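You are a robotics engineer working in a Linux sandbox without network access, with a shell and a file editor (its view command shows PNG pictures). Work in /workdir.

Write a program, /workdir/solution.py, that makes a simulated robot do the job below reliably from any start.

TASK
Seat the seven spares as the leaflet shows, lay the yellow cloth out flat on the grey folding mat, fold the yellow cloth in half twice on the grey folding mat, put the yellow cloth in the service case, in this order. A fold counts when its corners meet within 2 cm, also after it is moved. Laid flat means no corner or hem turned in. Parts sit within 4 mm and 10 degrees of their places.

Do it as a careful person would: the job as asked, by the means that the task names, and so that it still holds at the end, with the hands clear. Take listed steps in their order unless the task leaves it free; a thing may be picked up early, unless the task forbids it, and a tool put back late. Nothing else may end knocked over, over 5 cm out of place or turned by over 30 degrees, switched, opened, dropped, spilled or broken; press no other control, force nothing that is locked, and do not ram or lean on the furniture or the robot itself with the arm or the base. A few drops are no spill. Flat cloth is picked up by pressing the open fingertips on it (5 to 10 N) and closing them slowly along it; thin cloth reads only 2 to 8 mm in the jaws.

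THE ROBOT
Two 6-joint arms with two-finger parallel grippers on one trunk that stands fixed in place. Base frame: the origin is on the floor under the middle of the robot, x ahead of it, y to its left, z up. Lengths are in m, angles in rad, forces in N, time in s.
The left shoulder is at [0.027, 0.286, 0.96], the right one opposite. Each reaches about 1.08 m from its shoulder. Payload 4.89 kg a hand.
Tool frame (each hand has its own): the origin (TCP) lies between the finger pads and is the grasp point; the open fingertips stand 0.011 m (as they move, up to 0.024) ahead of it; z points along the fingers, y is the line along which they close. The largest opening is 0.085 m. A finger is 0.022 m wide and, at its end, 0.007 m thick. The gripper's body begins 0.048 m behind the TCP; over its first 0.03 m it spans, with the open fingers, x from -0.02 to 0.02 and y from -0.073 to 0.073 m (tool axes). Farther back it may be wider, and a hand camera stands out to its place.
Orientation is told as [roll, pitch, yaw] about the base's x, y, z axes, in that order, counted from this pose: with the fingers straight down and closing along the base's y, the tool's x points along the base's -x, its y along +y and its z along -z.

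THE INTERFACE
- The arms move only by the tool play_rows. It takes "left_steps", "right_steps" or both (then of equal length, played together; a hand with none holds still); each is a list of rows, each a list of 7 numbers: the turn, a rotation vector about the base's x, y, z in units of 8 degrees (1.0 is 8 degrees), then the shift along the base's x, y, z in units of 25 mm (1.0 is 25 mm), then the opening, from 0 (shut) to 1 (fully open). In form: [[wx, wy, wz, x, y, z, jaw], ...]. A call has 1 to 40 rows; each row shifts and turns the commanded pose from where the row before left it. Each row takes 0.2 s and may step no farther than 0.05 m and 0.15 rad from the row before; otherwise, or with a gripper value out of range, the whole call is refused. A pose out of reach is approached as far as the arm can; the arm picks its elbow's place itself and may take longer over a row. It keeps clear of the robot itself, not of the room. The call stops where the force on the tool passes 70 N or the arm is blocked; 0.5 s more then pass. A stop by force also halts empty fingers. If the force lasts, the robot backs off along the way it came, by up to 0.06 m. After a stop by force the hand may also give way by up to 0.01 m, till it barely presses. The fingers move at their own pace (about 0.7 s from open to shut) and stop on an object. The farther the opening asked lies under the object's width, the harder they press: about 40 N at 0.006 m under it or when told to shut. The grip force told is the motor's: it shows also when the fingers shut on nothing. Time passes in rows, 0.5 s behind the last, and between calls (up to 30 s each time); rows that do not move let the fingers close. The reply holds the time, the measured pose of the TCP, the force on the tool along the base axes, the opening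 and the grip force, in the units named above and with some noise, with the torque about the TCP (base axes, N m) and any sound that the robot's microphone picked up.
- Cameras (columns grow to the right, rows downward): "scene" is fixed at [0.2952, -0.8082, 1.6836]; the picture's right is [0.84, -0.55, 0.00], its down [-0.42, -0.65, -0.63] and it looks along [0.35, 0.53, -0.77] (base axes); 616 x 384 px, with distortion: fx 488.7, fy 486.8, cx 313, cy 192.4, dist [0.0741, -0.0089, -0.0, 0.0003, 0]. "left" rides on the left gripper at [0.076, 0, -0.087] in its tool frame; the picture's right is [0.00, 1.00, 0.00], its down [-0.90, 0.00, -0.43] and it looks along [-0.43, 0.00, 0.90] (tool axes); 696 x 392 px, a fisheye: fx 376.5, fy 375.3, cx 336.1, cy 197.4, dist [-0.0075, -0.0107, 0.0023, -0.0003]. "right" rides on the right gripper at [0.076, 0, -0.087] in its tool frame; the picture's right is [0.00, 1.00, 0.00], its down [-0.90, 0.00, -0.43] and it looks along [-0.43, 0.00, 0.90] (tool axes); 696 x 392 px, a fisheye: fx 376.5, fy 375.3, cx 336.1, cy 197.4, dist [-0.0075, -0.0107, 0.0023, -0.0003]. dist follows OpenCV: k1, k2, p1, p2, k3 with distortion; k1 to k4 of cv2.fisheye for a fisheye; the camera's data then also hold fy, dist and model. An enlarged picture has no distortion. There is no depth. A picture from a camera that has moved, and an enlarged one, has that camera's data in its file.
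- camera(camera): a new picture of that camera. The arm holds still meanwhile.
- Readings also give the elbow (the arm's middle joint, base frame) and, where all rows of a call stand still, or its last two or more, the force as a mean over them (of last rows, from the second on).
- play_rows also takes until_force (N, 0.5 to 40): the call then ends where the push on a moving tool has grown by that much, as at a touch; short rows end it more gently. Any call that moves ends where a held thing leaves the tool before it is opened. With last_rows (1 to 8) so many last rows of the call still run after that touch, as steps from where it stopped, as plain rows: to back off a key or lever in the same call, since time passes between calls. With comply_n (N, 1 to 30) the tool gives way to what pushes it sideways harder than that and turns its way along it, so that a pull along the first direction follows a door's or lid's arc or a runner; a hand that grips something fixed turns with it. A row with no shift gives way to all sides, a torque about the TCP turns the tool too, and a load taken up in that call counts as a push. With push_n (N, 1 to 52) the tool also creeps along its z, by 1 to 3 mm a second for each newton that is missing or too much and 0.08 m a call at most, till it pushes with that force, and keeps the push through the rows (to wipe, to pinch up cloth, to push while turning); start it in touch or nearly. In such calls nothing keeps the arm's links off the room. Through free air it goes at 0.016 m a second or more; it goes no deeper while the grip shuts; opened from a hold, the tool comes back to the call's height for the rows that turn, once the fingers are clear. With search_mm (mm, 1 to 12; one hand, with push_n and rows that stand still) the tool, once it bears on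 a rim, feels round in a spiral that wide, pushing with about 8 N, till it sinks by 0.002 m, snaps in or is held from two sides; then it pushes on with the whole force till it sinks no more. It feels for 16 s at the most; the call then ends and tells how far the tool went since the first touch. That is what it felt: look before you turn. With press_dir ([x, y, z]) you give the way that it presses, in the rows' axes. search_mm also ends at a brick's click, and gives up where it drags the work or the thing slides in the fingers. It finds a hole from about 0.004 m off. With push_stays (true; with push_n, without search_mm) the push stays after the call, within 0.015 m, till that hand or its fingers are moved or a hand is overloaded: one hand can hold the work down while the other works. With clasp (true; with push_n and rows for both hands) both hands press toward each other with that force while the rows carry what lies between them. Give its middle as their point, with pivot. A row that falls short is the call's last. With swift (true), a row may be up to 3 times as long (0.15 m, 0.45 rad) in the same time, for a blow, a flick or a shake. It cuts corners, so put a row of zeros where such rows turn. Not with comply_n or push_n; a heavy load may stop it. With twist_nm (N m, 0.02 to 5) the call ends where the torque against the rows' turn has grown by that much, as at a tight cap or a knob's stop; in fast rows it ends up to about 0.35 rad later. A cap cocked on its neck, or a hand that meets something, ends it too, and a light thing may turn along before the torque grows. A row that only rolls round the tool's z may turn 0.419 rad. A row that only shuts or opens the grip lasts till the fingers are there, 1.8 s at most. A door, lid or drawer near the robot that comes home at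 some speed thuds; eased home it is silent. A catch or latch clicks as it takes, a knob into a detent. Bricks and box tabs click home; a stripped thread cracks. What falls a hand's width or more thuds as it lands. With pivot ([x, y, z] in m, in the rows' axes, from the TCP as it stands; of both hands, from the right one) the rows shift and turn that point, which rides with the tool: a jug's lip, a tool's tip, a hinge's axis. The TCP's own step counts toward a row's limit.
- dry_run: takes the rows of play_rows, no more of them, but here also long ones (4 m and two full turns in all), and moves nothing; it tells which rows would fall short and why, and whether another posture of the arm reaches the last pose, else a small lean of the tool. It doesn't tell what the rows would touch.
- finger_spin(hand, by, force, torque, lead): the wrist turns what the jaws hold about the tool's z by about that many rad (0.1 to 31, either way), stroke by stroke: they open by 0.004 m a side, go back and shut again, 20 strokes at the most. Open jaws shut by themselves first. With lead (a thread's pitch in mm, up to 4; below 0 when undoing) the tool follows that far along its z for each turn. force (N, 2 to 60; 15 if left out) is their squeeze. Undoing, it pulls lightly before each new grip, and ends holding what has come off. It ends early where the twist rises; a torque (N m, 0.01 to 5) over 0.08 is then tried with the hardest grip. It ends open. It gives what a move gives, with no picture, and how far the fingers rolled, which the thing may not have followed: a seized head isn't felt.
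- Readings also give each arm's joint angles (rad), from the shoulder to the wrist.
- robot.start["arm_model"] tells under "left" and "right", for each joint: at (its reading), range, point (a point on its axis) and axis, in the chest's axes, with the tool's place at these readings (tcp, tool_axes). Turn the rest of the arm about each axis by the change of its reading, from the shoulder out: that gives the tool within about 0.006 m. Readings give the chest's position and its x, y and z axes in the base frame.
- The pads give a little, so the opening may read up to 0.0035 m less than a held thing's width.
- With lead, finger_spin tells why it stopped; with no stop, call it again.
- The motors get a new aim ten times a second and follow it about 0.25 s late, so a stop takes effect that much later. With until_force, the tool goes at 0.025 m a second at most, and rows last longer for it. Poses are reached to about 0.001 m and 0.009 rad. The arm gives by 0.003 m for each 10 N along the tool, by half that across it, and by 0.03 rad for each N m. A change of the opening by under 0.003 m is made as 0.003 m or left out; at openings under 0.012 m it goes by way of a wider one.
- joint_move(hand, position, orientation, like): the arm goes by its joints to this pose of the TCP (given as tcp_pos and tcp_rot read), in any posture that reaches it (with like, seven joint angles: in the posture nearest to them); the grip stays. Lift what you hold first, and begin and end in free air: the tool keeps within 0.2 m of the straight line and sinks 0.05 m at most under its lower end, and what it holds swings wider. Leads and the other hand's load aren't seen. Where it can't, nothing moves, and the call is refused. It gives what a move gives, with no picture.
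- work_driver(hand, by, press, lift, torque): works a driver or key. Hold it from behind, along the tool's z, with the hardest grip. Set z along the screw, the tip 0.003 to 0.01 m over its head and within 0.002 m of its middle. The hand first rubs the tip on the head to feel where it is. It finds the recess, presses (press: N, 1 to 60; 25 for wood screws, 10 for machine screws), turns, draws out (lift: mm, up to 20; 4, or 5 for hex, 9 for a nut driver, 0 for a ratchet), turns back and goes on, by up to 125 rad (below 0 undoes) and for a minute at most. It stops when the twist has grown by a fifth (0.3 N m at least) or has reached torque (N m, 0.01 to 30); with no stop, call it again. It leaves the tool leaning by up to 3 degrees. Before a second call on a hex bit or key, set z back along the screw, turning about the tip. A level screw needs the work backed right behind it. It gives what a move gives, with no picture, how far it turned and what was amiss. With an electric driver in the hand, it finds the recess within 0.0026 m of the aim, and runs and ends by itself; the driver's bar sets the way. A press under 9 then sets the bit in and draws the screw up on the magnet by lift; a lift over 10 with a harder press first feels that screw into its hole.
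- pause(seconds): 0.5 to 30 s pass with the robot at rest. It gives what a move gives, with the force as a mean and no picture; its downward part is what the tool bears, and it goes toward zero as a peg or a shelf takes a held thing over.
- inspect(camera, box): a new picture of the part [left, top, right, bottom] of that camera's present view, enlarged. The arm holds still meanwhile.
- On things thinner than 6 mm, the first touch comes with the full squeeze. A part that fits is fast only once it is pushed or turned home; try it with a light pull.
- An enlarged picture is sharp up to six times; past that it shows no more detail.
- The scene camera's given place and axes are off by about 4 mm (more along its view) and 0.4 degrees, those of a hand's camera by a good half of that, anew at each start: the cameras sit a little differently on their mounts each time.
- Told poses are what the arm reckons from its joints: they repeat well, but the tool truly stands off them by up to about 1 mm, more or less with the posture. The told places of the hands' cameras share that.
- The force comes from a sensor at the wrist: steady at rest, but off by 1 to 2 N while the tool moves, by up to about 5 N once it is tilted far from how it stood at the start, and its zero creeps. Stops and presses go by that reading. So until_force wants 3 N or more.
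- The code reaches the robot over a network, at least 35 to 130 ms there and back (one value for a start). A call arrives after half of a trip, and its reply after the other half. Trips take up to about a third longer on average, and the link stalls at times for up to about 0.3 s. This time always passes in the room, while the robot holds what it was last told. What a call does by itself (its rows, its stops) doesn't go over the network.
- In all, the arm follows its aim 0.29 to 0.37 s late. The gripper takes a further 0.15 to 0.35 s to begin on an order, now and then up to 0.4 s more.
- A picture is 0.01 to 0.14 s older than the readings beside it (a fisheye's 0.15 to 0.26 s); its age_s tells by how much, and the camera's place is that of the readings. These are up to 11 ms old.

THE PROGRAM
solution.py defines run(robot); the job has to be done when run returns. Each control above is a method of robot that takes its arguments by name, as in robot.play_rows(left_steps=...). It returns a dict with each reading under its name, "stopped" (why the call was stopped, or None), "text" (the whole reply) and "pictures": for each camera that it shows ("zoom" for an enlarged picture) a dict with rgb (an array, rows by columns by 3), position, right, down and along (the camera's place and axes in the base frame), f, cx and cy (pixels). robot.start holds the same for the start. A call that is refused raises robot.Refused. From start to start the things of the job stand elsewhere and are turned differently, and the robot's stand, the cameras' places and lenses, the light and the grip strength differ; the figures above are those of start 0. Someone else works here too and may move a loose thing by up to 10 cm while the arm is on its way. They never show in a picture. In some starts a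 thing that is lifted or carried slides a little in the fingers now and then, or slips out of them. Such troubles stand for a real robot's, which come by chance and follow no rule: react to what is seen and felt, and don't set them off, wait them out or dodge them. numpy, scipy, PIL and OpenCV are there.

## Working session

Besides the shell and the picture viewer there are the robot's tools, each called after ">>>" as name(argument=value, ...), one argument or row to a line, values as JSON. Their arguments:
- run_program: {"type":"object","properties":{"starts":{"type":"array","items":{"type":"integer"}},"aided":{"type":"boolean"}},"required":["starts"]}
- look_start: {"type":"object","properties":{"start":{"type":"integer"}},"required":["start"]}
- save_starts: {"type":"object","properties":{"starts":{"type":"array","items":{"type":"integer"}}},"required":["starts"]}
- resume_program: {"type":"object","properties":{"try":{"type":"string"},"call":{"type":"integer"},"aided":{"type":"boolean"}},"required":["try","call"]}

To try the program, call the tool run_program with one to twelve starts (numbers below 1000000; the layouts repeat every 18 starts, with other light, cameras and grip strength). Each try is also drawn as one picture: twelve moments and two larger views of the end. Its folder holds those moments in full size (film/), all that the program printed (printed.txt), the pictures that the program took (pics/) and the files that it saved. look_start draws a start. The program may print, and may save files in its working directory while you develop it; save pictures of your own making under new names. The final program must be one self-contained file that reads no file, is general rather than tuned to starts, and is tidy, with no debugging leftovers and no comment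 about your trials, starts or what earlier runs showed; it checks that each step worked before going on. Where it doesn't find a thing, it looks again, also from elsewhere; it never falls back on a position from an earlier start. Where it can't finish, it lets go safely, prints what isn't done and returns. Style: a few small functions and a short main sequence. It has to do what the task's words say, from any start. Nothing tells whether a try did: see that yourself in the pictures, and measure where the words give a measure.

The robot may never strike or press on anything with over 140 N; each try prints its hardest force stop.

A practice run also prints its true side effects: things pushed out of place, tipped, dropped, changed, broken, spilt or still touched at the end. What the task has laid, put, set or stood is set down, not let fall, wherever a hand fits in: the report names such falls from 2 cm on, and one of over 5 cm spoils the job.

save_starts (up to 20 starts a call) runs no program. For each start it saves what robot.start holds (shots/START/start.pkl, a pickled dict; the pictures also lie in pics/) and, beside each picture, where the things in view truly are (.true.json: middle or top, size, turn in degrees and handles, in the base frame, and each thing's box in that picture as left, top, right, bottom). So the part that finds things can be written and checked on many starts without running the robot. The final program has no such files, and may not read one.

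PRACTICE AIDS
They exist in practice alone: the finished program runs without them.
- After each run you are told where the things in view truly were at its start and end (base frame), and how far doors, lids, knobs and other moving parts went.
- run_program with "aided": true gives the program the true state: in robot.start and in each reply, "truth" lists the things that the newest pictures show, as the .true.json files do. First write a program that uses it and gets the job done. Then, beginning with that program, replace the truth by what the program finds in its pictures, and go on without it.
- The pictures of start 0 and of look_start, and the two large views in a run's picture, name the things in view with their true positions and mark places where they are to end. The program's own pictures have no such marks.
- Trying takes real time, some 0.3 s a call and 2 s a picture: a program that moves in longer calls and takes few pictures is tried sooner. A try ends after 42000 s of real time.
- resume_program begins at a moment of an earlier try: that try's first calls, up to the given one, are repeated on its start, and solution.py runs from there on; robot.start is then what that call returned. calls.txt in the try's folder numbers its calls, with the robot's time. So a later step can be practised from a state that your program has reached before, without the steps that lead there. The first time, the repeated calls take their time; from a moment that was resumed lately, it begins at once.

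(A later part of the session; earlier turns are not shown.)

```bash
cd /workdir; cat src/a_base.py src/b_see.py
```

```text
"""Pack the service case: seat the seven spares, then flatten the cloth, fold it twice and stow it."""
from collections import namedtuple
from itertools import chain, permutations
from types import SimpleNamespace

import cv2
import numpy as np
from scipy.ndimage import gaussian_filter1d, maximum_filter1d
from scipy.optimize import least_squares
from scipy.spatial.transform import Rotation
import pickle, time  #D
T0 = time.time()  #D
np.set_printoptions(precision=4, suppress=True, linewidth=200)  #D
def log(*a):  #D
    with open('log.txt', 'a') as f: print(*a, file=f)  #D

HANDS = ('left', 'right')
ARM_ROOT = {'left': np.array([0.06, 0.42, 0.96]), 'right': np.array([0.06, -0.42, 0.96])}
OPEN = 0.085
TABLE = 0.74


class Unfinished(Exception):
    """A step of the job could not be done."""


# ---------------------------------------------------------------- geometry

def wrap(angle, period=360):
    return (angle + period / 2) % period - period / 2


def heading(v):
    return np.degrees(np.arctan2(v[1], v[0]))


def along(degrees):
    return np.array([np.cos(np.radians(degrees)), np.sin(np.radians(degrees))])


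def norm(v):
    return np.linalg.norm(v, axis=-1)


def unit(v):
    return np.asarray(v, float) / (norm(v)[..., None] + 1e-12)


def turned(points, degrees):
    c, s = along(degrees)
    return np.asarray(points, float) @ np.array([[c, s], [-s, c]])


def placed(points, pose):
    """Points given in the frame of a thing at pose (x, y, turn), in the base frame."""
    return pose[:2] + turned(points, pose[2])


def local(points, pose):
    """The reverse of placed."""
    return turned(np.asarray(points)[..., :2] - pose[:2], -pose[2])


def axes(yaw, pitch=0, roll=0):
    """Tool axes; pitch swings the fingers forward and roll to the left, as seen at that yaw."""
    return Rotation.from_euler('yxz', [-pitch, roll, yaw], degrees=True).as_matrix() @ np.diag([-1, 1, -1])


def tip_ahead(opening):
    return np.interp(opening, [0, 0.02, 0.04, 0.06, OPEN], [0.0245, 0.024, 0.022, 0.0185, 0.011])


def reaches(hand, point, yaw, pitch=0, roll=0):
    """Whether the upper arm and forearm can span the way to the wrist in this pose."""
    fingers = axes(yaw, pitch, roll)[:, 2]
    wrist = point - 0.2421 * fingers - ARM_ROOT[hand]
    offset = np.degrees(np.arcsin(min(1, 0.134 / norm(wrist[:2]))))
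    ahead = np.r_[along(heading(wrist) + (offset if hand == 'left' else -offset)), 0]
    link = unit(np.cross(fingers, [-ahead[1], ahead[0], 0]))
    span = wrist - 0.1 * link * np.sign(link @ ahead)
    return np.hypot(span @ ahead, span[2]) < 0.797


def lean(hand, point, yaw, level=False):
    """The least (pitch, roll) that brings a point within reach; level keeps both fingertips equally high."""
    way = along(heading(point - ARM_ROOT[hand]) - yaw)
    if level:
        way = np.array([np.sign(way[0]), 0])
    return way * next((tilt for tilt in range(50) if reaches(hand, point, yaw, *way * tilt)), 50)


# ---------------------------------------------------------------- the robot

class Arms:
    """Moves and looks. A goal holds any of: p (place), by (shift), yaw, tilt (pitch, roll), w (opening)."""

    def __init__(self, robot):
        self.robot, self.reading = robot, robot.start
        if 'left_tcp_pos' not in self.reading: self.reading = robot.pause(seconds=0.5)  #D
        self.jaw = {hand: OPEN for hand in HANDS}
        self.jaw = {h: min(OPEN, self.width(h)) if self.width(h) > 0.012 else 0. for h in HANDS}  #D
        self.lens = {hand: robot.camera(camera=hand)['pictures'][hand] for hand in HANDS}
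        self.mount = {hand: np.zeros(6) for hand in HANDS}
        self.n = 2; self.truth = None  #D

    def pos(self, hand):
        return np.array(self.reading[hand + '_tcp_pos'])

    def angles(self, hand):
        pitch, roll, yaw = Rotation.from_euler('xyz', self.reading[hand + '_tcp_rot']).as_euler('yxz', degrees=True)
        middle = -35 if hand == 'left' else 35
        return np.array([middle + wrap(yaw - middle), -pitch, roll])

    def width(self, hand):
        return self.reading[hand + '_width']

    def say(s, tag, *hs):  #D
        for h in hs: log('%3d %4.0fs(%4.0f) %-8s %-5s p=%s a=%s w=%.4f F=%s g=%.0f' % (s.n, s.reading['clock'], time.time() - T0, tag, h, s.pos(h), s.angles(h).round(), s.width(h), np.array(s.reading[h + '_ft_force']), s.reading[h + '_finger_force']))  #D
    def thing(s, name):  #D
        return [t for t in s.truth or [] if name in t['name']]  #D
    def rows(self, legs, step):
        """Rows for the legs, each a dict of goals by hand, and where they end."""
        now = {hand: np.r_[self.pos(hand), self.angles(hand), self.jaw[hand]]
               for hand in HANDS if any(hand in leg for leg in legs)}
        rows = {hand: [] for hand in now}
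        for leg in legs:
            then = {}
            for hand, old in now.items():
                goal = leg.get(hand, {})
                point = goal.get('p', old[:3]) + np.array(goal.get('by', (0, 0, 0)))
                yaw = goal.get('yaw', old[3])
                tilt = goal.get('tilt', lean(hand, point, yaw) if 'p' in goal else old[4:6])
                then[hand] = np.r_[point, yaw, tilt, goal.get('w', old[6])]
            count = leg.get('n') or int(max(max(norm((then[h] - now[h])[:3]) / leg.get('step', step),
                                                norm((then[h] - now[h])[3:6]) / 7.5) for h in now)) + 1
            for hand in now:
                path = np.linspace(now[hand], then[hand], count + 1)
                for a, b in zip(path, path[1:]):
                    turn = Rotation.from_matrix(axes(*b[3:6]) @ axes(*a[3:6]).T).as_rotvec(degrees=True)
                    opening = b[6] if 'n' in leg else then[hand][6]
                    rows[hand].append(np.r_[turn / 8, (b - a)[:3] / 0.025, np.clip(opening / OPEN, 0, 1)].tolist())
            now = then
        return rows, now

    def move(self, *legs, step=0.045, **options):
        """Play the legs; tells whether every hand got to its goal."""
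        rows, end = self.rows(legs, step)
        for first in range(0, len(next(iter(rows.values()))), 40):
            steps = {hand + '_steps': rows[hand][first:first + 40] for hand in rows}
            self.reading = self.robot.play_rows(**steps, **options)
            self.n += 1  #D
            if self.reading['stopped']:
                if 'as much as was asked' not in self.reading['stopped']: log('  STOPPED', self.n, self.reading['stopped'])  #D
                break
        self.jaw.update({hand: end[hand][6] for hand in end})
        for h in end:  #D
            if norm(end[h][:3] - self.pos(h)) > 0.008 and not options: log('  SHORT', self.n, h, end[h], self.pos(h), self.angles(h), [l for l in self.reading['text'].split('\n') if not l.startswith(('left_', 'right_', 'chest', 'clock'))])  #D
        if 'sound' in self.reading['text'] or 'hear' in self.reading['text']: log('  SOUND', self.n, [l for l in self.reading['text'].split('\n') if 'sound' in l or 'hear' in l])  #D
        return not self.reading['stopped'] and all(norm(end[hand][:3] - self.pos(hand)) < 0.006 for hand in end)

    def go(self, hand, *goals, **options):
        return self.move(*[{hand: goal} for goal in goals], **options)

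    def park(self, hand):
        """Lift a hand and draw it back to its own side."""
        here = self.pos(hand)
        self.go(hand, dict(p=[*here[:2], max(here[2], TABLE + 0.2)]),
                dict(p=[0.38, 0.58 if hand == 'left' else -0.58, TABLE + 0.42], yaw=0))

    def look(self, hand, at=None, radius=None):
        """A still picture from a hand: its whole view, or enlarged round a point."""
        self.reading = self.robot.pause(seconds=0.5)
        if at is None:
            reply = self.robot.camera(camera=hand)
            self.n += 2; self.truth = reply.get('truth')  #D
            return trued(reply['pictures'][hand], self.mount[hand])
        frame = axes(*self.angles(hand))
        right, down, ahead = np.array([[0, 1, 0], [-0.9, 0, -0.43], [-0.43, 0, 0.9]]) @ frame.T
        view = dict(self.lens[hand], position=self.pos(hand) + frame @ [0.076, 0, -0.087],
                    right=right, down=down, along=ahead)
        rim = project(view, [np.add(at, [*radius * along(a), 0]) for a in range(0, 360, 30)])
        low = np.clip(rim.min(0), 0, [636, 332])
        high = np.clip(rim.max(0), low + 60, [696, 392])
        reply = self.robot.inspect(camera=hand, box=[int(v) for v in (*low, *high)])
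        self.n += 2; self.truth = reply.get('truth')  #D
        return trued(reply['pictures']['zoom'], self.mount[hand])

    def view(self, hand, at, radius, height, yaw=0, pitch=0, back=0.03):
        """Bring a hand as nearly over a point as it reaches, height above the table, and look at the point."""
        point = np.r_[at[:2] - along(yaw) * (back + height * np.tan(np.radians(pitch))), TABLE + height]
        while not reaches(hand, point, yaw, *lean(hand, point, yaw).clip(-10, 10) + [pitch, 0]):
            point[:2] -= 0.005 * unit(point[:2] - ARM_ROOT[hand][:2])
        tilt = (pitch, 0) if reaches(hand, point, yaw, pitch) else lean(hand, point, yaw).clip(-10, 10) + [pitch, 0]
        here = self.pos(hand)
        rise = [dict(p=[*here[:2], min(point[2], TABLE + 0.16)])] if here[2] < min(point[2], TABLE + 0.14) - 0.005 else []
        self.go(hand, *rise, dict(p=point, yaw=yaw, tilt=tilt))
        return self.look(hand, at, radius)


# ---------------------------------------------------------------- pictures

def trued(pic, mount):
    """The picture with its camera's place and axes corrected by mount (a turn and a shift)."""
    frame = np.array([pic['right'], pic['down'], pic['along']]).T
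    right, down, ahead = (frame @ Rotation.from_rotvec(mount[:3]).as_matrix()).T
    return dict(pic, right=right, down=down, along=ahead, position=pic['position'] + frame @ mount[3:])


def project(pic, points):
    frame = np.array([pic['right'], pic['down'], pic['along']]).T
    x, y, z = np.moveaxis((np.asarray(points, float) - pic['position']) @ frame, -1, 0)
    if pic.get('model') == 'fisheye':
        r = np.hypot(x, y) + 1e-12
        angle = np.arctan2(r, z)
        scale = angle * np.polyval([*pic['dist'][::-1], 1], angle ** 2) / r
    else:
        scale = 1 / np.maximum(z, 1e-6)
    return np.stack([pic['cx'] + pic['f'] * x * scale, pic['cy'] + pic.get('fy', pic['f']) * y * scale], -1)


def unproject(pic, pixel, z):
    """Where the ray through a pixel of an enlarged picture meets height z."""
    ray = (pixel - [pic['cx'], pic['cy']]) / pic['f'] @ np.array([pic['right'], pic['down']]) + pic['along']
    return pic['position'] + ray * (z - pic['position'][2]) / ray[2]


def sample(pic, places, z):
    """The colours at a grid of places (x, y) at height z, NaN where unseen."""
    u, v = np.moveaxis(project(pic, np.dstack([places, np.full(places.shape[:2], z)])), -1, 0).astype(np.float32)
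    return cv2.remap(pic['rgb'].astype(np.float32), u, v, cv2.INTER_LINEAR, borderValue=(np.nan,) * 3)


def grid(mid, half, px):
    """Places px apart round mid: rows along x, columns along y."""
    n = round(half / px)
    return mid[:2] + np.dstack(np.mgrid[-n:n + 1, -n:n + 1]) * px


def blur(image, sigma):
    return cv2.GaussianBlur(image, (0, 0), sigma)


def paint(image, colour):
    """How surely each pixel has a colour, from 0 to 1."""
    red, green, blue = np.moveaxis(np.log(image + 12), -1, 0)
    a, b = red - green, blue - green
    grey = (0.2 - abs(a), 0.2 - abs(b), (a + b) / 2 + 0.13)
    margins = {'green': (-0.05 - a, -0.04 - b, a + 0.7), 'red': (a - 1.1,), 'blue': (-0.5 - a, b - 0.05),
               'orange': (a - 0.08, 1 - a, -0.35 - b), 'brown': (a - 0.05, -0.25 - b),
               'amber': (a - 0.05, 0.6 - a, -0.85 - b), 'yellow': (a + 0.02, 0.45 - a, -0.6 - b),
               'pale': (0.18 - abs(a), b + 0.45, green - 5), 'grey': grey, 'dark': (*grey, 5.2 - green),
               'white': ((green - 5.22) / 6, 0.25 - abs(a)), 'black': ((4.5 - np.maximum(red, green)) / 18,)}[colour]
    return np.nan_to_num(np.clip(0.5 + 12 * np.min(margins, 0), 0, 1))


def edges(image):
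    """Edge directions as complex numbers of twice their angle, about 1 long on a clear edge."""
    dx, dy = np.nan_to_num(np.gradient(np.atleast_3d(blur(np.log(image + 25), 1)), axis=(0, 1)))
    field = ((dx + 1j * dy) ** 2).sum(-1)
    return field / (2.5 * blur(abs(field), 3) + 0.002)


def foam_only(image):
    """One channel in which the foam's top stands out from both the dark walls and the orange floors of its pockets."""
    shade = image[..., 2:] - 0.55 * image[..., :1]
    return 100 * np.clip(shade / np.median(np.r_[shade[shade > 8], 25]), 0.4, 1.3)


def circle(radius, x=0, y=0):
    """Outlines are given in mm and kept as rows of (x, y, normal) in m."""
    out = along(np.arange(0, 360, 7.5)).T
    return np.c_[([x, y] + radius * out) / 1000, out]


def stroke(a, b):
    dx, dy = unit(np.subtract(b, a))
    count = int(np.clip(norm(np.subtract(b, a)) / 2.5, 2, 14))
    return np.c_[np.linspace(a, b, count + 2)[1:-1] / 1000, np.tile([dy, -dx], (count, 1))]


def box(dx, dy, x=0, y=0):
    corners = np.array([[dx, dy], [-dx, dy], [-dx, -dy], [dx, -dy]]) + [x, y]
    return np.vstack([stroke(a, b) for a, b in zip(corners, np.roll(corners, -1, 0))])


def match(pics, marks, mid, reach, px, turns=(0,), floor=TABLE):
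    """Scores for every turn and place near mid. A mark is (mm above floor, outline, 'edge', 'rim' or colour, weight)."""
    pad = int(max(norm(shape[:, :2]).max() for _, shape, _, _ in marks) / px) + 2
    half = round(reach / px)
    size = 2 * half + 1
    score, seen = np.zeros((len(turns), size, size), np.float32), np.zeros((size, size))
    for pic in pics:
        maps = {z: sample(pic, grid(mid, (half + pad) * px, px), floor + z / 1000) for z in {mark[0] for mark in marks}}
        fields = {}
        for z, shape, cue, weight in marks:
            if (z, cue) not in fields:
                image = foam_only(maps[z]) if cue == 'rim' else maps[z]
                fields[z, cue] = edges(image) if cue in ('edge', 'rim') else paint(image, cue)
            field = fields[z, cue]
            for k, turn in enumerate(turns):
                cells = np.rint(turned(shape[:, :2], turn) / px).astype(int) + pad
                ways = (turned(shape[:, 2:], turn) @ [1, -1j]) ** 2 if np.iscomplexobj(field) else np.ones(len(shape))
                for (i, j), way in zip(cells, (ways * weight / len(shape)).tolist()):
                    score[k] += (field[i:i + size, j:j + size] * way).real
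        seen += ~np.isnan(maps[z][pad:-pad, pad:-pad, 0])
    return score / np.maximum(seen, min(2, len(pics))) / sum(max(mark[3], 0) for mark in marks)


def locate(pics, marks, mid, reach, px, turns=(0,), floor=TABLE):
    """The best score near mid and its pose (x, y, turn)."""
    score = match(pics, marks, mid, reach, px, turns, floor)
    k, i, j = np.unravel_index(score.argmax(), score.shape)
    return score.max(), np.r_[mid[:2] + (np.array([i, j]) - round(reach / px)) * px, turns[k]]


def calibrate(pics, landmarks, pose, px):
    """How a camera truly sits on its hand, from a thing's landmarks (mark, place on it) in several views."""
    sightings = []
    for pic in pics:
        for mark, spot in landmarks:
            score, at = locate([pic], [mark], placed(spot, pose), 50 * px, px, (pose[2],))
            z = TABLE + mark[0] / 1000
            if score > 0.3:
                sightings.append((pic, project(pic, [*at[:2], z]), z, spot))

    def misses(x):
        seen = [unproject(trued(pic, x[:6]), pixel, z)[:2] - placed(spot, x[6:]) for pic, pixel, z, spot in sightings]
        return np.r_[np.ravel(seen) / 0.0003, x[:3] / 0.004, x[3:6] / 0.0025]

    fit = least_squares(misses, np.r_[np.zeros(6), pose], loss='soft_l1', x_scale='jac')
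    log('   calib', len(sightings), np.degrees(fit.x[:3]), fit.x[3:6] * 1000, fit.x[6:], np.median(abs(fit.fun)) * 0.3)  #D
    return fit.x[:6], fit.x[6:]
```

```bash
cd /workdir; cat src/c_spares.py
```

```text
# ---------------------------------------------------------------- finding the mat, the case and the spares

# Per spare, in m: radius, height, width between the pads, height of the fingertips over its foot.
SPARES = {'filter': (0.012, 0.049, 0.024, 0.027), 'grease': (0.020, 0.045, 0.040, 0.024),
          'oil': (0.015, 0.085, 0.030, 0.030), 'shock': (0.010, 0.061, 0.016, 0.034),
          'relay': (0.019, 0.044, 0.028, 0.024), 'cup': (0.015, 0.043, 0.014, 0.026)}
# Its bands from foot to top, in mm: from, to, radius, colour.
BANDS = {'filter': [(0, 8, 12, 'black'), (8, 41, 11.5, 'amber'), (41, 49, 12, 'black')],
         'grease': [(0, 34, 19.7, 'white'), (34, 45, 20, 'black')],
         'oil': [(0, 20, 15, 'white'), (20, 46, 15, 'red'), (46, 55, 13, 'white'), (61, 70, 8.4, 'red')],
         'shock': [(0, 28, 8, 'black'), (33, 45, 8, 'black'), (55, 61, 6, 'white')],
         'relay': [(0, 7, 14, 'black'), (7, 44, 13.5, 'orange')],
         'cup': [(0, 26, 13.5, 'blue'), (26, 38, 8.3, 'brown')]}
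LOOKS = {
    ('filter', 'upright'): [(45, circle(12), 'edge', 2), (49, circle(7), 'dark', 1), (25, circle(9), 'green', -1),
                            (49, circle(17), 'dark', -0.4), (49, circle(4), 'pale', -1)],
    ('grease', 'upright'): [(40, circle(20), 'edge', 1.5), (45, circle(16), 'grey', 1), (45, circle(4), 'pale', 0.5),
                            (20, circle(16), 'green', -1), (45, circle(16), 'pale', -0.7)],
    ('oil', 'upright'): [(48, circle(15), 'edge', 1), (67, circle(8.4), 'edge', 1), (70, circle(6), 'red', 1),
                         (53, circle(12.5), 'pale', 0.6), (20, circle(11), 'green', -1)],
    ('shock', 'upright'): [(58, circle(6), 'edge', 2), (61, circle(3.5), 'pale', 1), (61, circle(9), 'pale', -0.7),
                           (20, circle(5), 'green', -1), (20, circle(6), 'brown', -1), (20, circle(6), 'blue', -1)],
    ('relay', 'upright'): [(43, box(13.4, 13.4), 'edge', 2), (44, box(10, 10), 'orange', 1),
                           (22, circle(10), 'green', -1), (30, circle(28), 'orange', -0.4)],
    ('cup', 'upright'): [(19, circle(14), 'edge', 1), (43, circle(4.3), 'edge', 0.5), (19, circle(12), 'blue', 1.2),
                         (37, circle(5), 'blue', -0.6), (37, circle(5), 'green', -1)],
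    ('grease', 'inverted'): [(42, circle(19.7), 'edge', 2), (45, circle(15), 'pale', 1), (45, circle(5), 'dark', -1)],
    ('relay', 'inverted'): [(42, box(14, 14), 'edge', 2), (44, box(10, 10), 'dark', 1), (44, box(18, 18), 'dark', -1)]}


def lying_looks(name):
    """Marks of a spare on its side, about its middle, with its top toward +x."""
    axis, middle = max(band[2] for band in BANDS[name]), SPARES[name][1] * 500
    marks = []
    for a, b, r, colour in BANDS[name]:
        a, b, top = a - middle, b - middle, axis + 0.95 * r
        sides = [np.vstack([stroke((a, y), (b, y)) for y in (-out, out)]) for out in (r, r + 5)]
        ends = np.vstack([stroke((x, -0.6 * r), (x, 0.6 * r)) for x in (a, b)])
        marks += [(top if name == 'relay' else axis, sides[0], 'edge', (b - a) / 25), (top, ends, 'edge', 0.7),
                  (top, box(0.35 * (b - a), 0.55 * r, (a + b) / 2), colour, 1), (axis, sides[1], colour, -0.4)]
    return marks


LOOKS.update({(name, 'lying'): lying_looks(name) for name in SPARES})
LOOKS['cup', 'lying'][0] = (14, stroke((-19, -14), (-19, 14)), 'blue', 1)
LOOKS['cup', 'lying'] += [(14, box(17, 18, -8), 'blue', -1)]
LOOKS['grease', 'lying'] += [(38, box(3, 14, 17), 'white', -1), (38, box(14, 12, -6), 'white', 1)]
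# The leaflet's order, with each pocket's place on the case (mm) and its outline.
POCKETS = [('filter', (122.5, -62), circle(13.4)), ('grease', (119.5, 0), circle(21.4)),
           ('oil', (122.5, 62), circle(16.4)), ('shock', (64.5, -24), circle(9.4)),
           ('relay', (64.5, 23), box(15.4, 15.4)), ('cup', (66.5, -69), circle(16.4)), ('cup', (66.5, 69), circle(16.4))]
FOAM = [(19, shape + np.r_[spot, 0, 0] / 1000, 'rim', 1) for _, spot, shape in POCKETS]
CASE = [(22, box(152, 96), 'edge', 2), (10, box(70, 70, -59), 'orange', 1),
        (19, stroke((94, -80), (94, 80)), 'dark', 1), (0, box(175, 119), 'orange', -1)]
MAT = [(2, box(178, 178), 'edge', 1), (2, box(165, 165), 'grey', 1), (2, box(165, 165), 'green', -0.5),
       (0, box(190, 190), 'green', 0.5)]
LEAFLET = [(0, stroke((0, -210), (0, 210)), 'edge', 1), (10, stroke((4, -205), (4, 205)), 'pale', 1),
           (0, stroke((-12, -200), (-12, 200)), 'pale', -0.7), (0, stroke((-12, -200), (-12, 200)), 'green', 0.5),
           *[(10, stroke((4, y - 8), (4, y + 8)), 'pale', 0.2 if abs(y) < 210 else -0.3) for y in (-220, -200, 200, 220)]]
MAT_TOP, CASE_FLOOR, FOAM_TOP = TABLE + 0.002, TABLE + 0.004, TABLE + 0.019
Spare = namedtuple('Spare', 'name pose state floor sure', defaults=('upright', TABLE, True))


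def search(arms, hand, marks, name, near=None):
    """Find a large thing from high up, from elsewhere if the first view does not show it."""
    side = 1 if hand == 'left' else -1
    for x, y in (0.42, 0.25), (0.6, 0.2), (0.5, 0.45), (0.55, 0.02):
        arms.go(hand, dict(p=[x, side * y, TABLE + 0.46], yaw=0))
        mid, reach = (np.array([x + 0.2, side * y]), 0.45) if near is None else (near, 0.2)
        score, pose = locate([arms.look(hand)], marks, mid, reach, 0.003, range(-30, 31, 3))
        log('   search', name, score, pose)  #D
        if score > 0.6:
            return pose
    raise Unfinished(f'the {name} was not found')


def find_mat(arms):
    """Find the mat and calibrate the left camera on its corners."""
    mat = search(arms, 'left', MAT, 'folding mat')
    pics = [arms.view('left', np.r_[mat[:2], MAT_TOP], 0.27, height, yaw, back=0.06)
            for height, yaw in ((0.36, 0), (0.36, 90), (0.22, 90), (0.22, -90), (0.36, -90))]
    _, mat = locate(pics, MAT[:1], mat, 0.015, 0.001, mat[2] + np.arange(-3, 3.1, 0.5))
    corners = [((2, np.vstack([stroke((-15 * a, 0), (-70 * a, 0)), stroke((0, -15 * b), (0, -70 * b))]), 'edge', 1),
                0.1775 * np.array([a, b])) for a in (1, -1) for b in (1, -1)]
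    arms.mount['left'], mat = calibrate(pics, corners, mat, 0.0004)
    log('   mat', mat, [t['top'] for t in arms.thing('mat')])  #D
    return mat


def pocket(k, case):
    return np.r_[placed(np.divide(POCKETS[k][1], 1000), case), case[2]]


def foam_view(arms, case, height=0.17, yaw=0):
    return arms.view('right', np.r_[placed([0.094, 0], case), FOAM_TOP], 0.12, height, yaw, back=0)


def sight_case(pic, case, filled=0):
    """The case's pose from its rim and empty pockets, or None if they are not about where they were."""
    marks = FOAM[filled:] + [(24, box(152, 96), 'edge', 1)]
    score, rough = locate([pic], marks, case, 0.03, 0.0008, case[2] + np.arange(-6, 6.1, 1))
    _, pose = locate([pic], marks, rough, 0.003, 0.00025, rough[2] + np.arange(-1.2, 1.3, 0.2))
    log('   case', round(score, 2), pose)  #D
    return pose if score > 0.4 else None


def find_case(arms, filled=0, case=None):
    """The case's pose; it is searched for if it is not where it last stood."""
    for yaw in 0, -90, 90, 0:
        rough = search(arms, 'right', CASE, 'service case') if case is None else case
        pic = foam_view(arms, rough, yaw=yaw) if FOAM[filled:] else arms.view('right', np.r_[rough[:2], FOAM_TOP], 0.2, 0.32, yaw)
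        case = sight_case(pic, rough, filled)
        if case is not None:
            return case
    raise Unfinished('the pockets of the case were not found')


def calibrate_on_case(arms, case):
    pics = [foam_view(arms, case, height, yaw) for height, yaw in ((0.14, 0), (0.14, -90), (0.28, -90), (0.28, 90), (0.14, 90))]
    landmarks = [((19, shape, 'rim', 1), np.divide(spot, 1000)) for _, spot, shape in POCKETS]
    arms.mount['right'], case = calibrate(pics, landmarks, case, 0.0002)
    return case


def floor_at(places, scene):
    """The height of what a spare would lie on."""
    x, y = np.moveaxis(local(places, scene.case), -1, 0)
    in_case, on_mat = (abs(x) < 0.152) & (abs(y) < 0.096), abs(local(places, scene.mat)).max(-1) < 0.178
    return np.select([in_case & (x > 0.035), in_case, on_mat], [FOAM_TOP, CASE_FLOOR, MAT_TOP], TABLE)


def off_limits(places, scene):
    """Where no loose spare can be: the leaflet, which has pictures of them, and the pockets already filled."""
    x, y = np.moveaxis(local(places, scene.leaflet), -1, 0)
    filled = [norm(places - pocket(k, scene.case)[:2]) < 0.012 for k in range(scene.filled)]
    return np.any([(x > -0.008) & (abs(y) < 0.228 + np.clip(x, 0, 0.06)), *filled], 0)


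def turns_of(name, state, step):
    return np.arange(0, 360 if state == 'lying' else 90 if name == 'relay' else 1, step)


def spot_spares(arms, scene, mid, names, fallen=False):
    """Likely places of the named spares, best first, from three views round mid; fallen also seeks toppled ones."""
    pics = [arms.view('right', np.r_[mid + [dx, dy], TABLE], 0.27, 0.38, yaw, 5)
            for dx, dy, yaw in ((0.04, 0.05, 55), (-0.04, 0, 0), (0.04, -0.02, -55))]
    pickle.dump((pics, mid, scene.case, names, arms.truth), open('fs_%03d.pkl' % arms.n, 'wb'))  #D
    half, px = (0.27, 0.0015) if fallen else (0.36, 0.0012)
    places = grid(mid, half, px)
    floors = floor_at(places, scene)
    on_table = match(pics, [(0, circle(30), 'green', 1)], mid, half, px)[0] > 0.3
    free = (on_table | fallen & (floors > TABLE)) & ~off_limits(places, scene)
    scores = {name: np.max([match(pics, marks, mid, half, px, turns_of(*kind, 15), floor).max(0) * (abs(floors - floor) < 0.01)
                            for kind, marks in LOOKS.items() if kind[0] == name and (fallen or kind[1] == 'upright')
                            for floor in (TABLE, FOAM_TOP)[:1 + fallen]], 0) for name in set(names)}
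    found, names = [], list(names)
    while names:
        name = max(names, key=lambda name: (scores[name] * free).max())
        best = np.unravel_index((scores[name] * free).argmax(), free.shape)
        log('   spare', name, scores[name][best].round(2), places[best])  #D
        if (scores[name] * free)[best] > (0.3 if fallen else 0.4):
            found.append(Spare(name, np.r_[places[best], 0]))
            free &= norm(places - places[best]) > 0.025
        names.remove(name)
    return found


def filter_heading(pics, pose, floor):
    """Where a lying filter's top points: only at its foot a groove dims the end of the yellow paper."""
    strip = placed(np.dstack(np.meshgrid(np.arange(-0.021, 0.021, 0.0001), np.linspace(-0.003, 0.003, 20))), pose)
    vote = 0
    for pic in pics:
        yellow = np.nan_to_num(sample(pic, strip, floor + 0.0235).mean(0) @ [1, 0, -1])
        paper = yellow[yellow >= 0.3 * np.median(yellow)]
        vote += paper[-10:-2].mean() / paper[-30:-15].mean() - paper[2:10].mean() / paper[15:30].mean()
    log('   filter vote', vote)  #D
    return pose[2] + 180 * (vote < 0)


def examine(arms, scene, name, at):
    """The named spare near a point, exactly, from two close views; None if it is not there."""
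    for _ in range(2):
        pics = [arms.view('right', np.r_[at[:2], TABLE + 0.03], 0.075, 0.17, yaw, back=0) for yaw in (-50, 50)]
        under = float(floor_at(at[:2], scene))
        fits = [(*locate(pics, marks, at, 0.03, 0.001, turns_of(*kind, 10), floor), kind, floor) for kind, marks in LOOKS.items()
                for floor in {under, min(under, CASE_FLOOR) if kind[1] == 'upright' else under}]
        score, pose, kind, floor = max(fits, key=lambda fit: fit[0] + 0.12 * (fit[2][0] == name))
        log('   examine', arms.n, name, pose, floor, ['%s %s %.2f' % (*f[2], f[0]) for f in sorted(fits, key=lambda f: -f[0])[:3]], [((t['centre'][:2] - pose[:2]) * 1000, t['tilt']) for t in arms.thing(name) if norm(t['centre'][:2] - pose[:2]) < 0.04])  #D
        if kind[0] != name or score < 0.4 or off_limits(pose[:2], scene):
            return None
        if norm(pose[:2] - at[:2]) < 0.015 and floor_at(pose[:2], scene) == under:
            break
        at = pose
    turns = pose[2] + np.arange(-7.5, 7.6, 1.5) if len(turns_of(*kind, 10)) > 1 else (0,)
    _, pose = locate(pics, LOOKS[kind], pose, 0.002, 0.00025, turns, floor)
    if kind[1] != 'upright': pickle.dump((pics, name, kind, pose, floor, arms.truth), open('ex_%03d.pkl' % arms.n, 'wb'))  #D
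    if kind == ('filter', 'lying'):
        pose[2] = filter_heading(pics, pose, floor)
    return Spare(name, pose, kind[1], floor, score > 0.55 or floor == TABLE)


def tries_at(at, failures):
    return sum(norm(at[:2] - failure[:2]) < 0.008 for failure in failures)


def find_spare(arms, scene, name, guesses, failures):
    """A spare at a guessed place or wherever it has got to, but not where three attempts have failed."""
    areas = [guess[:2] for guess in guesses[:1]]
    areas += list(placed([[0.03, -0.23], [0.03, 0.1], [0.03, -0.5], [0.28, -0.3], [0.03, 0.4]], scene.case))
    wider = (spare.pose for mid in areas for spare in spot_spares(arms, scene, mid, [name] * 4, fallen=True))
    for at in chain(guesses, wider):
        spare = tries_at(at, failures) < 3 and examine(arms, scene, name, at)
        if spare and tries_at(spare.pose, failures) < 3:
            return spare
    raise Unfinished(f'the {name} was not found')


# ---------------------------------------------------------------- seating the spares

DROP = []  #D
def grip_height(name, floor):
    return floor + SPARES[name][3] + tip_ahead(SPARES[name][2])


def obstacles(scene):
    """Points (x, y, z) on the case's walls, the leaflet and the other spares."""
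    walls = [np.linspace((x, -0.094), (x, 0.094), 40) for x in (-0.15, 0.035, 0.15)]
    walls += [np.linspace((-0.15, y), (0.15, y), 60) for y in (-0.094, 0.094)]
    points = [(*at, TABLE + 0.024) for at in placed(np.vstack(walls), scene.case)]
    points += [(*placed([0.36 * z, y], scene.leaflet), TABLE + z) for z in (0.03, 0.08, 0.14) for y in np.linspace(-0.22, 0.22, 45)]
    seated = [Spare(POCKETS[k][0], pocket(k, scene.case), floor=CASE_FLOOR) for k in range(scene.filled)]
    for name, pose, _, floor, _ in scene.loose + seated:
        radius, height = SPARES[name][:2]
        for r, z in (radius, min(height, 0.024 if name == 'cup' else 0.058)), (0.008, height):
            points += [(*pose[:2] + r * along(a), floor + z) for a in range(0, 360, 20)]
    return np.array(points)


def clearance(at, yaw, opening, tips, scene):
    """The least room round the open hand with its fingertips at height tips, up to 2 cm."""
    points = obstacles(scene)
    points = points[points[:, 2] > tips]
    x, y = abs(local(points, np.r_[at[:2], yaw])).T
    up = points[:, 2] - tips
    out = np.minimum(0.073, opening / 2 + np.interp(up, [0, 0.02, 0.04, 0.06], [0.008, 0.011, 0.026, 0.05]))
    return np.maximum(x - np.interp(up, [0.025, 0.04], [0.012, 0.02]), y - out).min(initial=0.02)


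def best_yaw(spare, gap, scene):
    """The hand's yaw with the most room round a standing spare."""
    _, _, width, tips = SPARES[spare.name]
    yaws = wrap(spare.pose[2], 90) + np.array([-90, 0, 90]) if spare.name == 'relay' else np.arange(-90, 91, 10)
    return max(yaws[abs(yaws) < 105],
               key=lambda yaw: clearance(spare.pose, yaw, width + gap, spare.floor + tips - 0.003, scene) - 2e-5 * abs(yaw))


def holds(arms, name):
    return abs(arms.width('right') - SPARES[name][2]) < 0.0045


def let_go(arms, gap=0.01):
    arms.go('right', dict(w=min(OPEN, arms.width('right') + gap)))
    arms.go('right', dict(by=[0, 0, 0.09]), step=0.02)


def lower(arms, at, z, **goal):
    """Lower the right hand until it feels something; gives how far over z that is."""
    arms.go('right', dict(p=[*at, z - 0.011], **goal), step=0.002, until_force=4)
    return arms.pos('right')[2] - z


def pick(arms, spare, scene):
    """Grip a standing spare, checking on the way down that it is still there; tells whether it is in the hand."""
    name, pose, _, floor, _ = spare
    _, height, width, _ = SPARES[name]
    arms.go('right', dict(p=[*pose[:2], TABLE + 0.15], yaw=best_yaw(spare, 0.018, scene), w=width + 0.018),
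            dict(p=[*pose[:2], floor + min(height, 0.055) + 0.03]), step=0.03)
    pic = arms.look('right', np.r_[pose[:2], floor + 0.04], 0.04)
    still_there, _ = locate([pic], LOOKS[name, 'upright'], pose, 0.004, 0.0004, (pose[2],), floor)
    log('   still %.2f' % still_there)  #D
    if still_there > 0.15 and arms.go('right', dict(p=[*pose[:2], grip_height(name, floor)]), step=0.005, until_force=5):
        arms.go('right', dict(w=width - 0.012))
        arms.say('grip', 'right')  #D
        if holds(arms, name):
            return True
    let_go(arms)
    return False


def carry(arms, to, yaw, scene, radius, below):
    """Carry a spare that ends below under the hand over a point, as low as may be; tells whether it is still held."""
    start, points, width = arms.pos('right')[:2], obstacles(scene), arms.width('right')

    def needed(via):
        path = np.vstack([np.linspace(start, via, 40), np.linspace(via, to, 40)])
        gap = norm(points[:, None, :2] - path).min(1)
        return max([TABLE + 0.024 + below, *points[gap < radius + 0.006, 2] + below,
                    *points[gap < width / 2 + 0.03, 2] + tip_ahead(width)]) + 0.012

    via = min([(start + to) / 2 + r * along(a) for r in (0, 0.04, 0.08) for a in range(90, 271, 45)], key=needed)
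    z = needed(via)
    log('   carry foot %.3f' % (z - below - TABLE), via - (start + to) / 2)  #D
    for goal in dict(p=[*start, z]), dict(p=[*via, z], yaw=yaw), dict(p=[*to, z]):
        if not arms.go('right', goal, step=0.022) and arms.reading['stopped'] or arms.width('right') < arms.jaw['right'] + 0.004:
            arms.say('LOST', 'right')  #D
            return False
        if DROP and scene.filled not in DROP and np.random.default_rng(arms.n + int(start[0] * 1e5)).random() < (0.3 if goal['p'][0] == start[0] else 1):  #D
            DROP.append(scene.filled); arms.go('right', dict(by=[*(to - via) * 0.6 * (arms.n % 3 > 0) * ('yaw' in goal), 0.005], tilt=(25, 10))); arms.go('right', dict(w=0.07)); arms.go('right', dict(by=[0, 0, 0.03], tilt=(0, 0))); return False  #D
    return True


def load(arms):
    """The force and torque on the right hand, at rest."""
    readings = [arms.robot.pause(seconds=0.5) for _ in range(2)]
    arms.n += 2  #D
    return np.mean([[r['right_mean force'], r['right_wrist_torque']] for r in readings], 0)


def insert(arms, name, at):
    """Lower the held spare into its pocket. Where it lands on the rim, the wrist's torque tells on which side."""
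    z = grip_height(name, CASE_FLOOR)
    spots = at + np.array([r * along(a) for r, n in ((0, 1), (0.0017, 6), (0.0034, 12)) for a in np.arange(n) * 360 / n])
    odds = -norm(spots - at) / 0.002
    for _ in range(5):
        spot = spots[odds.argmax()]
        arms.go('right', dict(p=[*spot, z + 0.024]), step=0.015)
        free = load(arms)
        high = lower(arms, spot, z)
        arms.say('down %.1f' % (high * 1000), 'right')  #D
        if high > 0.003 and holds(arms, name):
            arms.move({'right': {}, 'n': 6}, push_n=7, push_stays=True)
            force, torque = load(arms) - free
            contact = (np.array([-torque[1], torque[0]]) - (z - CASE_FLOOR) * force[:2]) / max(force[2], 5)
            arms.say('push %.1f' % ((arms.pos('right')[2] - z) * 1000), 'right'); log('     lever', contact * 1000)  #D
            if name == 'filter' or norm(contact) < 0.004:
                arms.move({'right': {}, 'n': 6}, push_n=25)
                arms.say('firm %.1f' % ((arms.pos('right')[2] - z) * 1000), 'right')  #D
            odds -= 10 * (norm(spots - spot) < 0.001) + (spots - spot) @ contact / (norm(spots - spot) + 0.001) / 0.005
        if not holds(arms, name) or arms.pos('right')[2] - z < 0.0095:
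            return holds(arms, name)
    return False


def press_home(arms, name, at):
    """Press a spare to the floor of its pocket with the shut fingers; tells whether its top ends at the right height."""
    z = CASE_FLOOR + SPARES[name][1] + tip_ahead(0)
    arms.go('right', dict(p=[*at, z + 0.035], w=0), dict(p=[*at, z + 0.016]), step=0.015)
    high = lower(arms, at, z)
    for force in 20, 35, 50:
        arms.say('top %.1f' % (high * 1000), 'right')  #D
        if high > 0.0015:
            arms.move({'right': {}, 'n': 8}, push_n=force)
            arms.go('right', dict(p=[*at, z + high + 0.003]))
            high = lower(arms, at, z)
        else: break  #D
    arms.go('right', dict(by=[0, 0, 0.06]), step=0.02)
    return -0.008 < high < 0.003


def seat(arms, spare, scene):
    """Bring a standing spare into the next pocket; tells whether it sits. If it will not go in, it is put back."""
    name, target = spare.name, pocket(scene.filled, scene.case)
    if norm(spare.pose[:2] - target[:2]) < 0.003 and spare.floor == CASE_FLOOR:
        return press_home(arms, name, target[:2])
    if not pick(arms, spare, scene):
        return False
    home_yaw, yaw = arms.angles('right')[0], best_yaw(Spare(name, target, floor=CASE_FLOOR), 0.01, scene)
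    size = SPARES[name][0], grip_height(name, 0)
    inserted = carry(arms, target[:2], yaw, scene, *size) and insert(arms, name, target[:2])
    if not inserted and holds(arms, name) and carry(arms, spare.pose[:2], home_yaw, scene, *size):
        lower(arms, spare.pose[:2], grip_height(name, spare.floor))
    let_go(arms)
    return inserted and press_home(arms, name, target[:2])


def fetch(arms, spare, scene, bench, tries):
    """Lay a fallen spare along the bench, a free spot of the mat; tells whether the grip found it."""
    name, pose, state, floor, _ = spare
    height, across = SPARES[name][1], max(band[2] for band in BANDS[name]) / 500
    tips = floor + (0.003 if state == 'lying' else height - 0.018)
    grips = [(placed([x * height, 0], pose), 0, across + 0.014) for x in (0, -0.2, 0.2, -0.45, 0.45)]
    if height < 0.07:
        length = height if state == 'lying' else across
        grips[3:3] = [(placed([0, y], pose), 90, length + 0.014) for y in (0, -0.008, 0.008)]
    grips.sort(key=lambda grip: -min(0.002, clearance(grip[0], pose[2] + grip[1], grip[2], tips + 0.003, scene)))
    at, turn, opening = grips[2 * tries]
    arms.go('right', dict(p=[*at, TABLE + 0.15], yaw=wrap(pose[2] + turn + 25, 180) - 25, w=opening), dict(p=[*at, tips + 0.06]))
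    arms.go('right', dict(p=[*at, tips + tip_ahead(opening - 0.02)]), step=0.004, until_force=5)
    z = arms.pos('right')[2] - floor
    arms.go('right', dict(w=0))
    arms.say('fetch', 'right')  #D
    gripped = arms.width('right') > 0.006
    if gripped and carry(arms, bench[:2], bench[2] + turn, scene, height / 2 + norm(at - pose[:2]), z):
        arms.go('right', dict(p=[*bench[:2], MAT_TOP + z + 0.02]), step=0.02)
        lower(arms, bench[:2], MAT_TOP + z)
    let_go(arms, 0.016)
    return gripped


def roll_over(arms, spare, yaw):
    """Turn a spare on the bench by a quarter turn: an inverted one onto its side, a lying one onto its foot."""
    name, pose, state, _, _ = spare
    radius, height, _, _ = SPARES[name]
    if state == 'lying':
        yaw, ahead, before, after = 35 + wrap(pose[2] - 35), 0.034 - height / 2, max(0.026, radius + 0.008), 0.034
    else:
        ahead, before, after = 0.012, 0.036, radius + 0.012
    at = placed([ahead, 0], np.r_[pose[:2], yaw])
    arms.go('right', dict(p=[*at, TABLE + 0.12], yaw=yaw, w=2 * radius + 0.02), dict(tilt=(-50, 0)),
            dict(p=[*at, MAT_TOP + before + 0.04], tilt=(-50, 0)))
    arms.go('right', dict(p=[*at, MAT_TOP + before], tilt=(-50, 0)), step=0.004, until_force=5)
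    arms.go('right', dict(w=0))
    arms.say('roll', 'right')  #D
    arms.go('right', dict(by=[0, 0, 0.025]), dict(p=[*at, MAT_TOP + after + 0.018], tilt=(40, 0)), step=0.015)
    lower(arms, at, MAT_TOP + after, tilt=(40, 0))
    arms.say('rolled', 'right')  #D
    let_go(arms, 0.03)
    arms.go('right', dict(p=[*at, TABLE + 0.15]))


def seat_next(arms, scene):
    """Seat the leaflet's next spare; if it has fallen over, it is first stood up on the mat."""
    names = [name for name, _, _ in POCKETS[scene.filled:]]
    bench = placed([-0.07, -0.055], scene.mat)
    bench = np.r_[bench, heading(bench - ARM_ROOT['right'][:2]) - 95]
    guesses, failures, stale = [], [], all(other.name != names[0] for other in scene.loose)
    for attempt in range(18):
        if stale:
            scene.loose, stale = spot_spares(arms, scene, placed([0.03, -0.23], scene.case), names), False
        spare = find_spare(arms, scene, names[0], guesses + [other.pose for other in scene.loose if other.name == names[0]], failures)
        scene.loose = [other for other in scene.loose if norm(other.pose[:2] - spare.pose[:2]) > 0.02]
        period = 180 if spare.state == 'lying' else 90 if spare.name == 'relay' else 1
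        if spare.state == 'upright':
            sits = seat(arms, spare, scene)
            log('SEAT', scene.filled, spare.name, attempt, sits)  #D
            guesses, stale, scene.filled = [arms.pos('right')], True, scene.filled + sits
            scene.case = find_case(arms, scene.filled, scene.case)
            if sits:
                return
            failures += [spare.pose] * (1 if spare.sure else 2)
            continue
        if norm(spare.pose[:2] - bench[:2]) < 0.04 and abs(wrap(spare.pose[2] - bench[2], period)) < 11:
            roll_over(arms, spare, bench[2])
        elif not fetch(arms, spare, scene, bench, tries_at(spare.pose, failures)):
            failures += [spare.pose] * (1 if spare.sure else 2)
        guesses = [arms.pos('right')]
    raise Unfinished(f'the {names[0]} could not be seated')


def survey(arms):
    """Find the mat, the leaflet and the case, and calibrate both hand cameras on them."""
    arms.move({hand: dict(by=[0, 0, TABLE + 0.46 - arms.pos(hand)[2]]) for hand in HANDS})
    arms.park('right')
    mat = find_mat(arms)
    arms.park('left')
    case = calibrate_on_case(arms, find_case(arms))
    leaflet = search(arms, 'right', LEAFLET, 'leaflet', placed([0.36, 0.03], case))
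    return SimpleNamespace(mat=mat, leaflet=leaflet, case=case, loose=[], filled=0)
```

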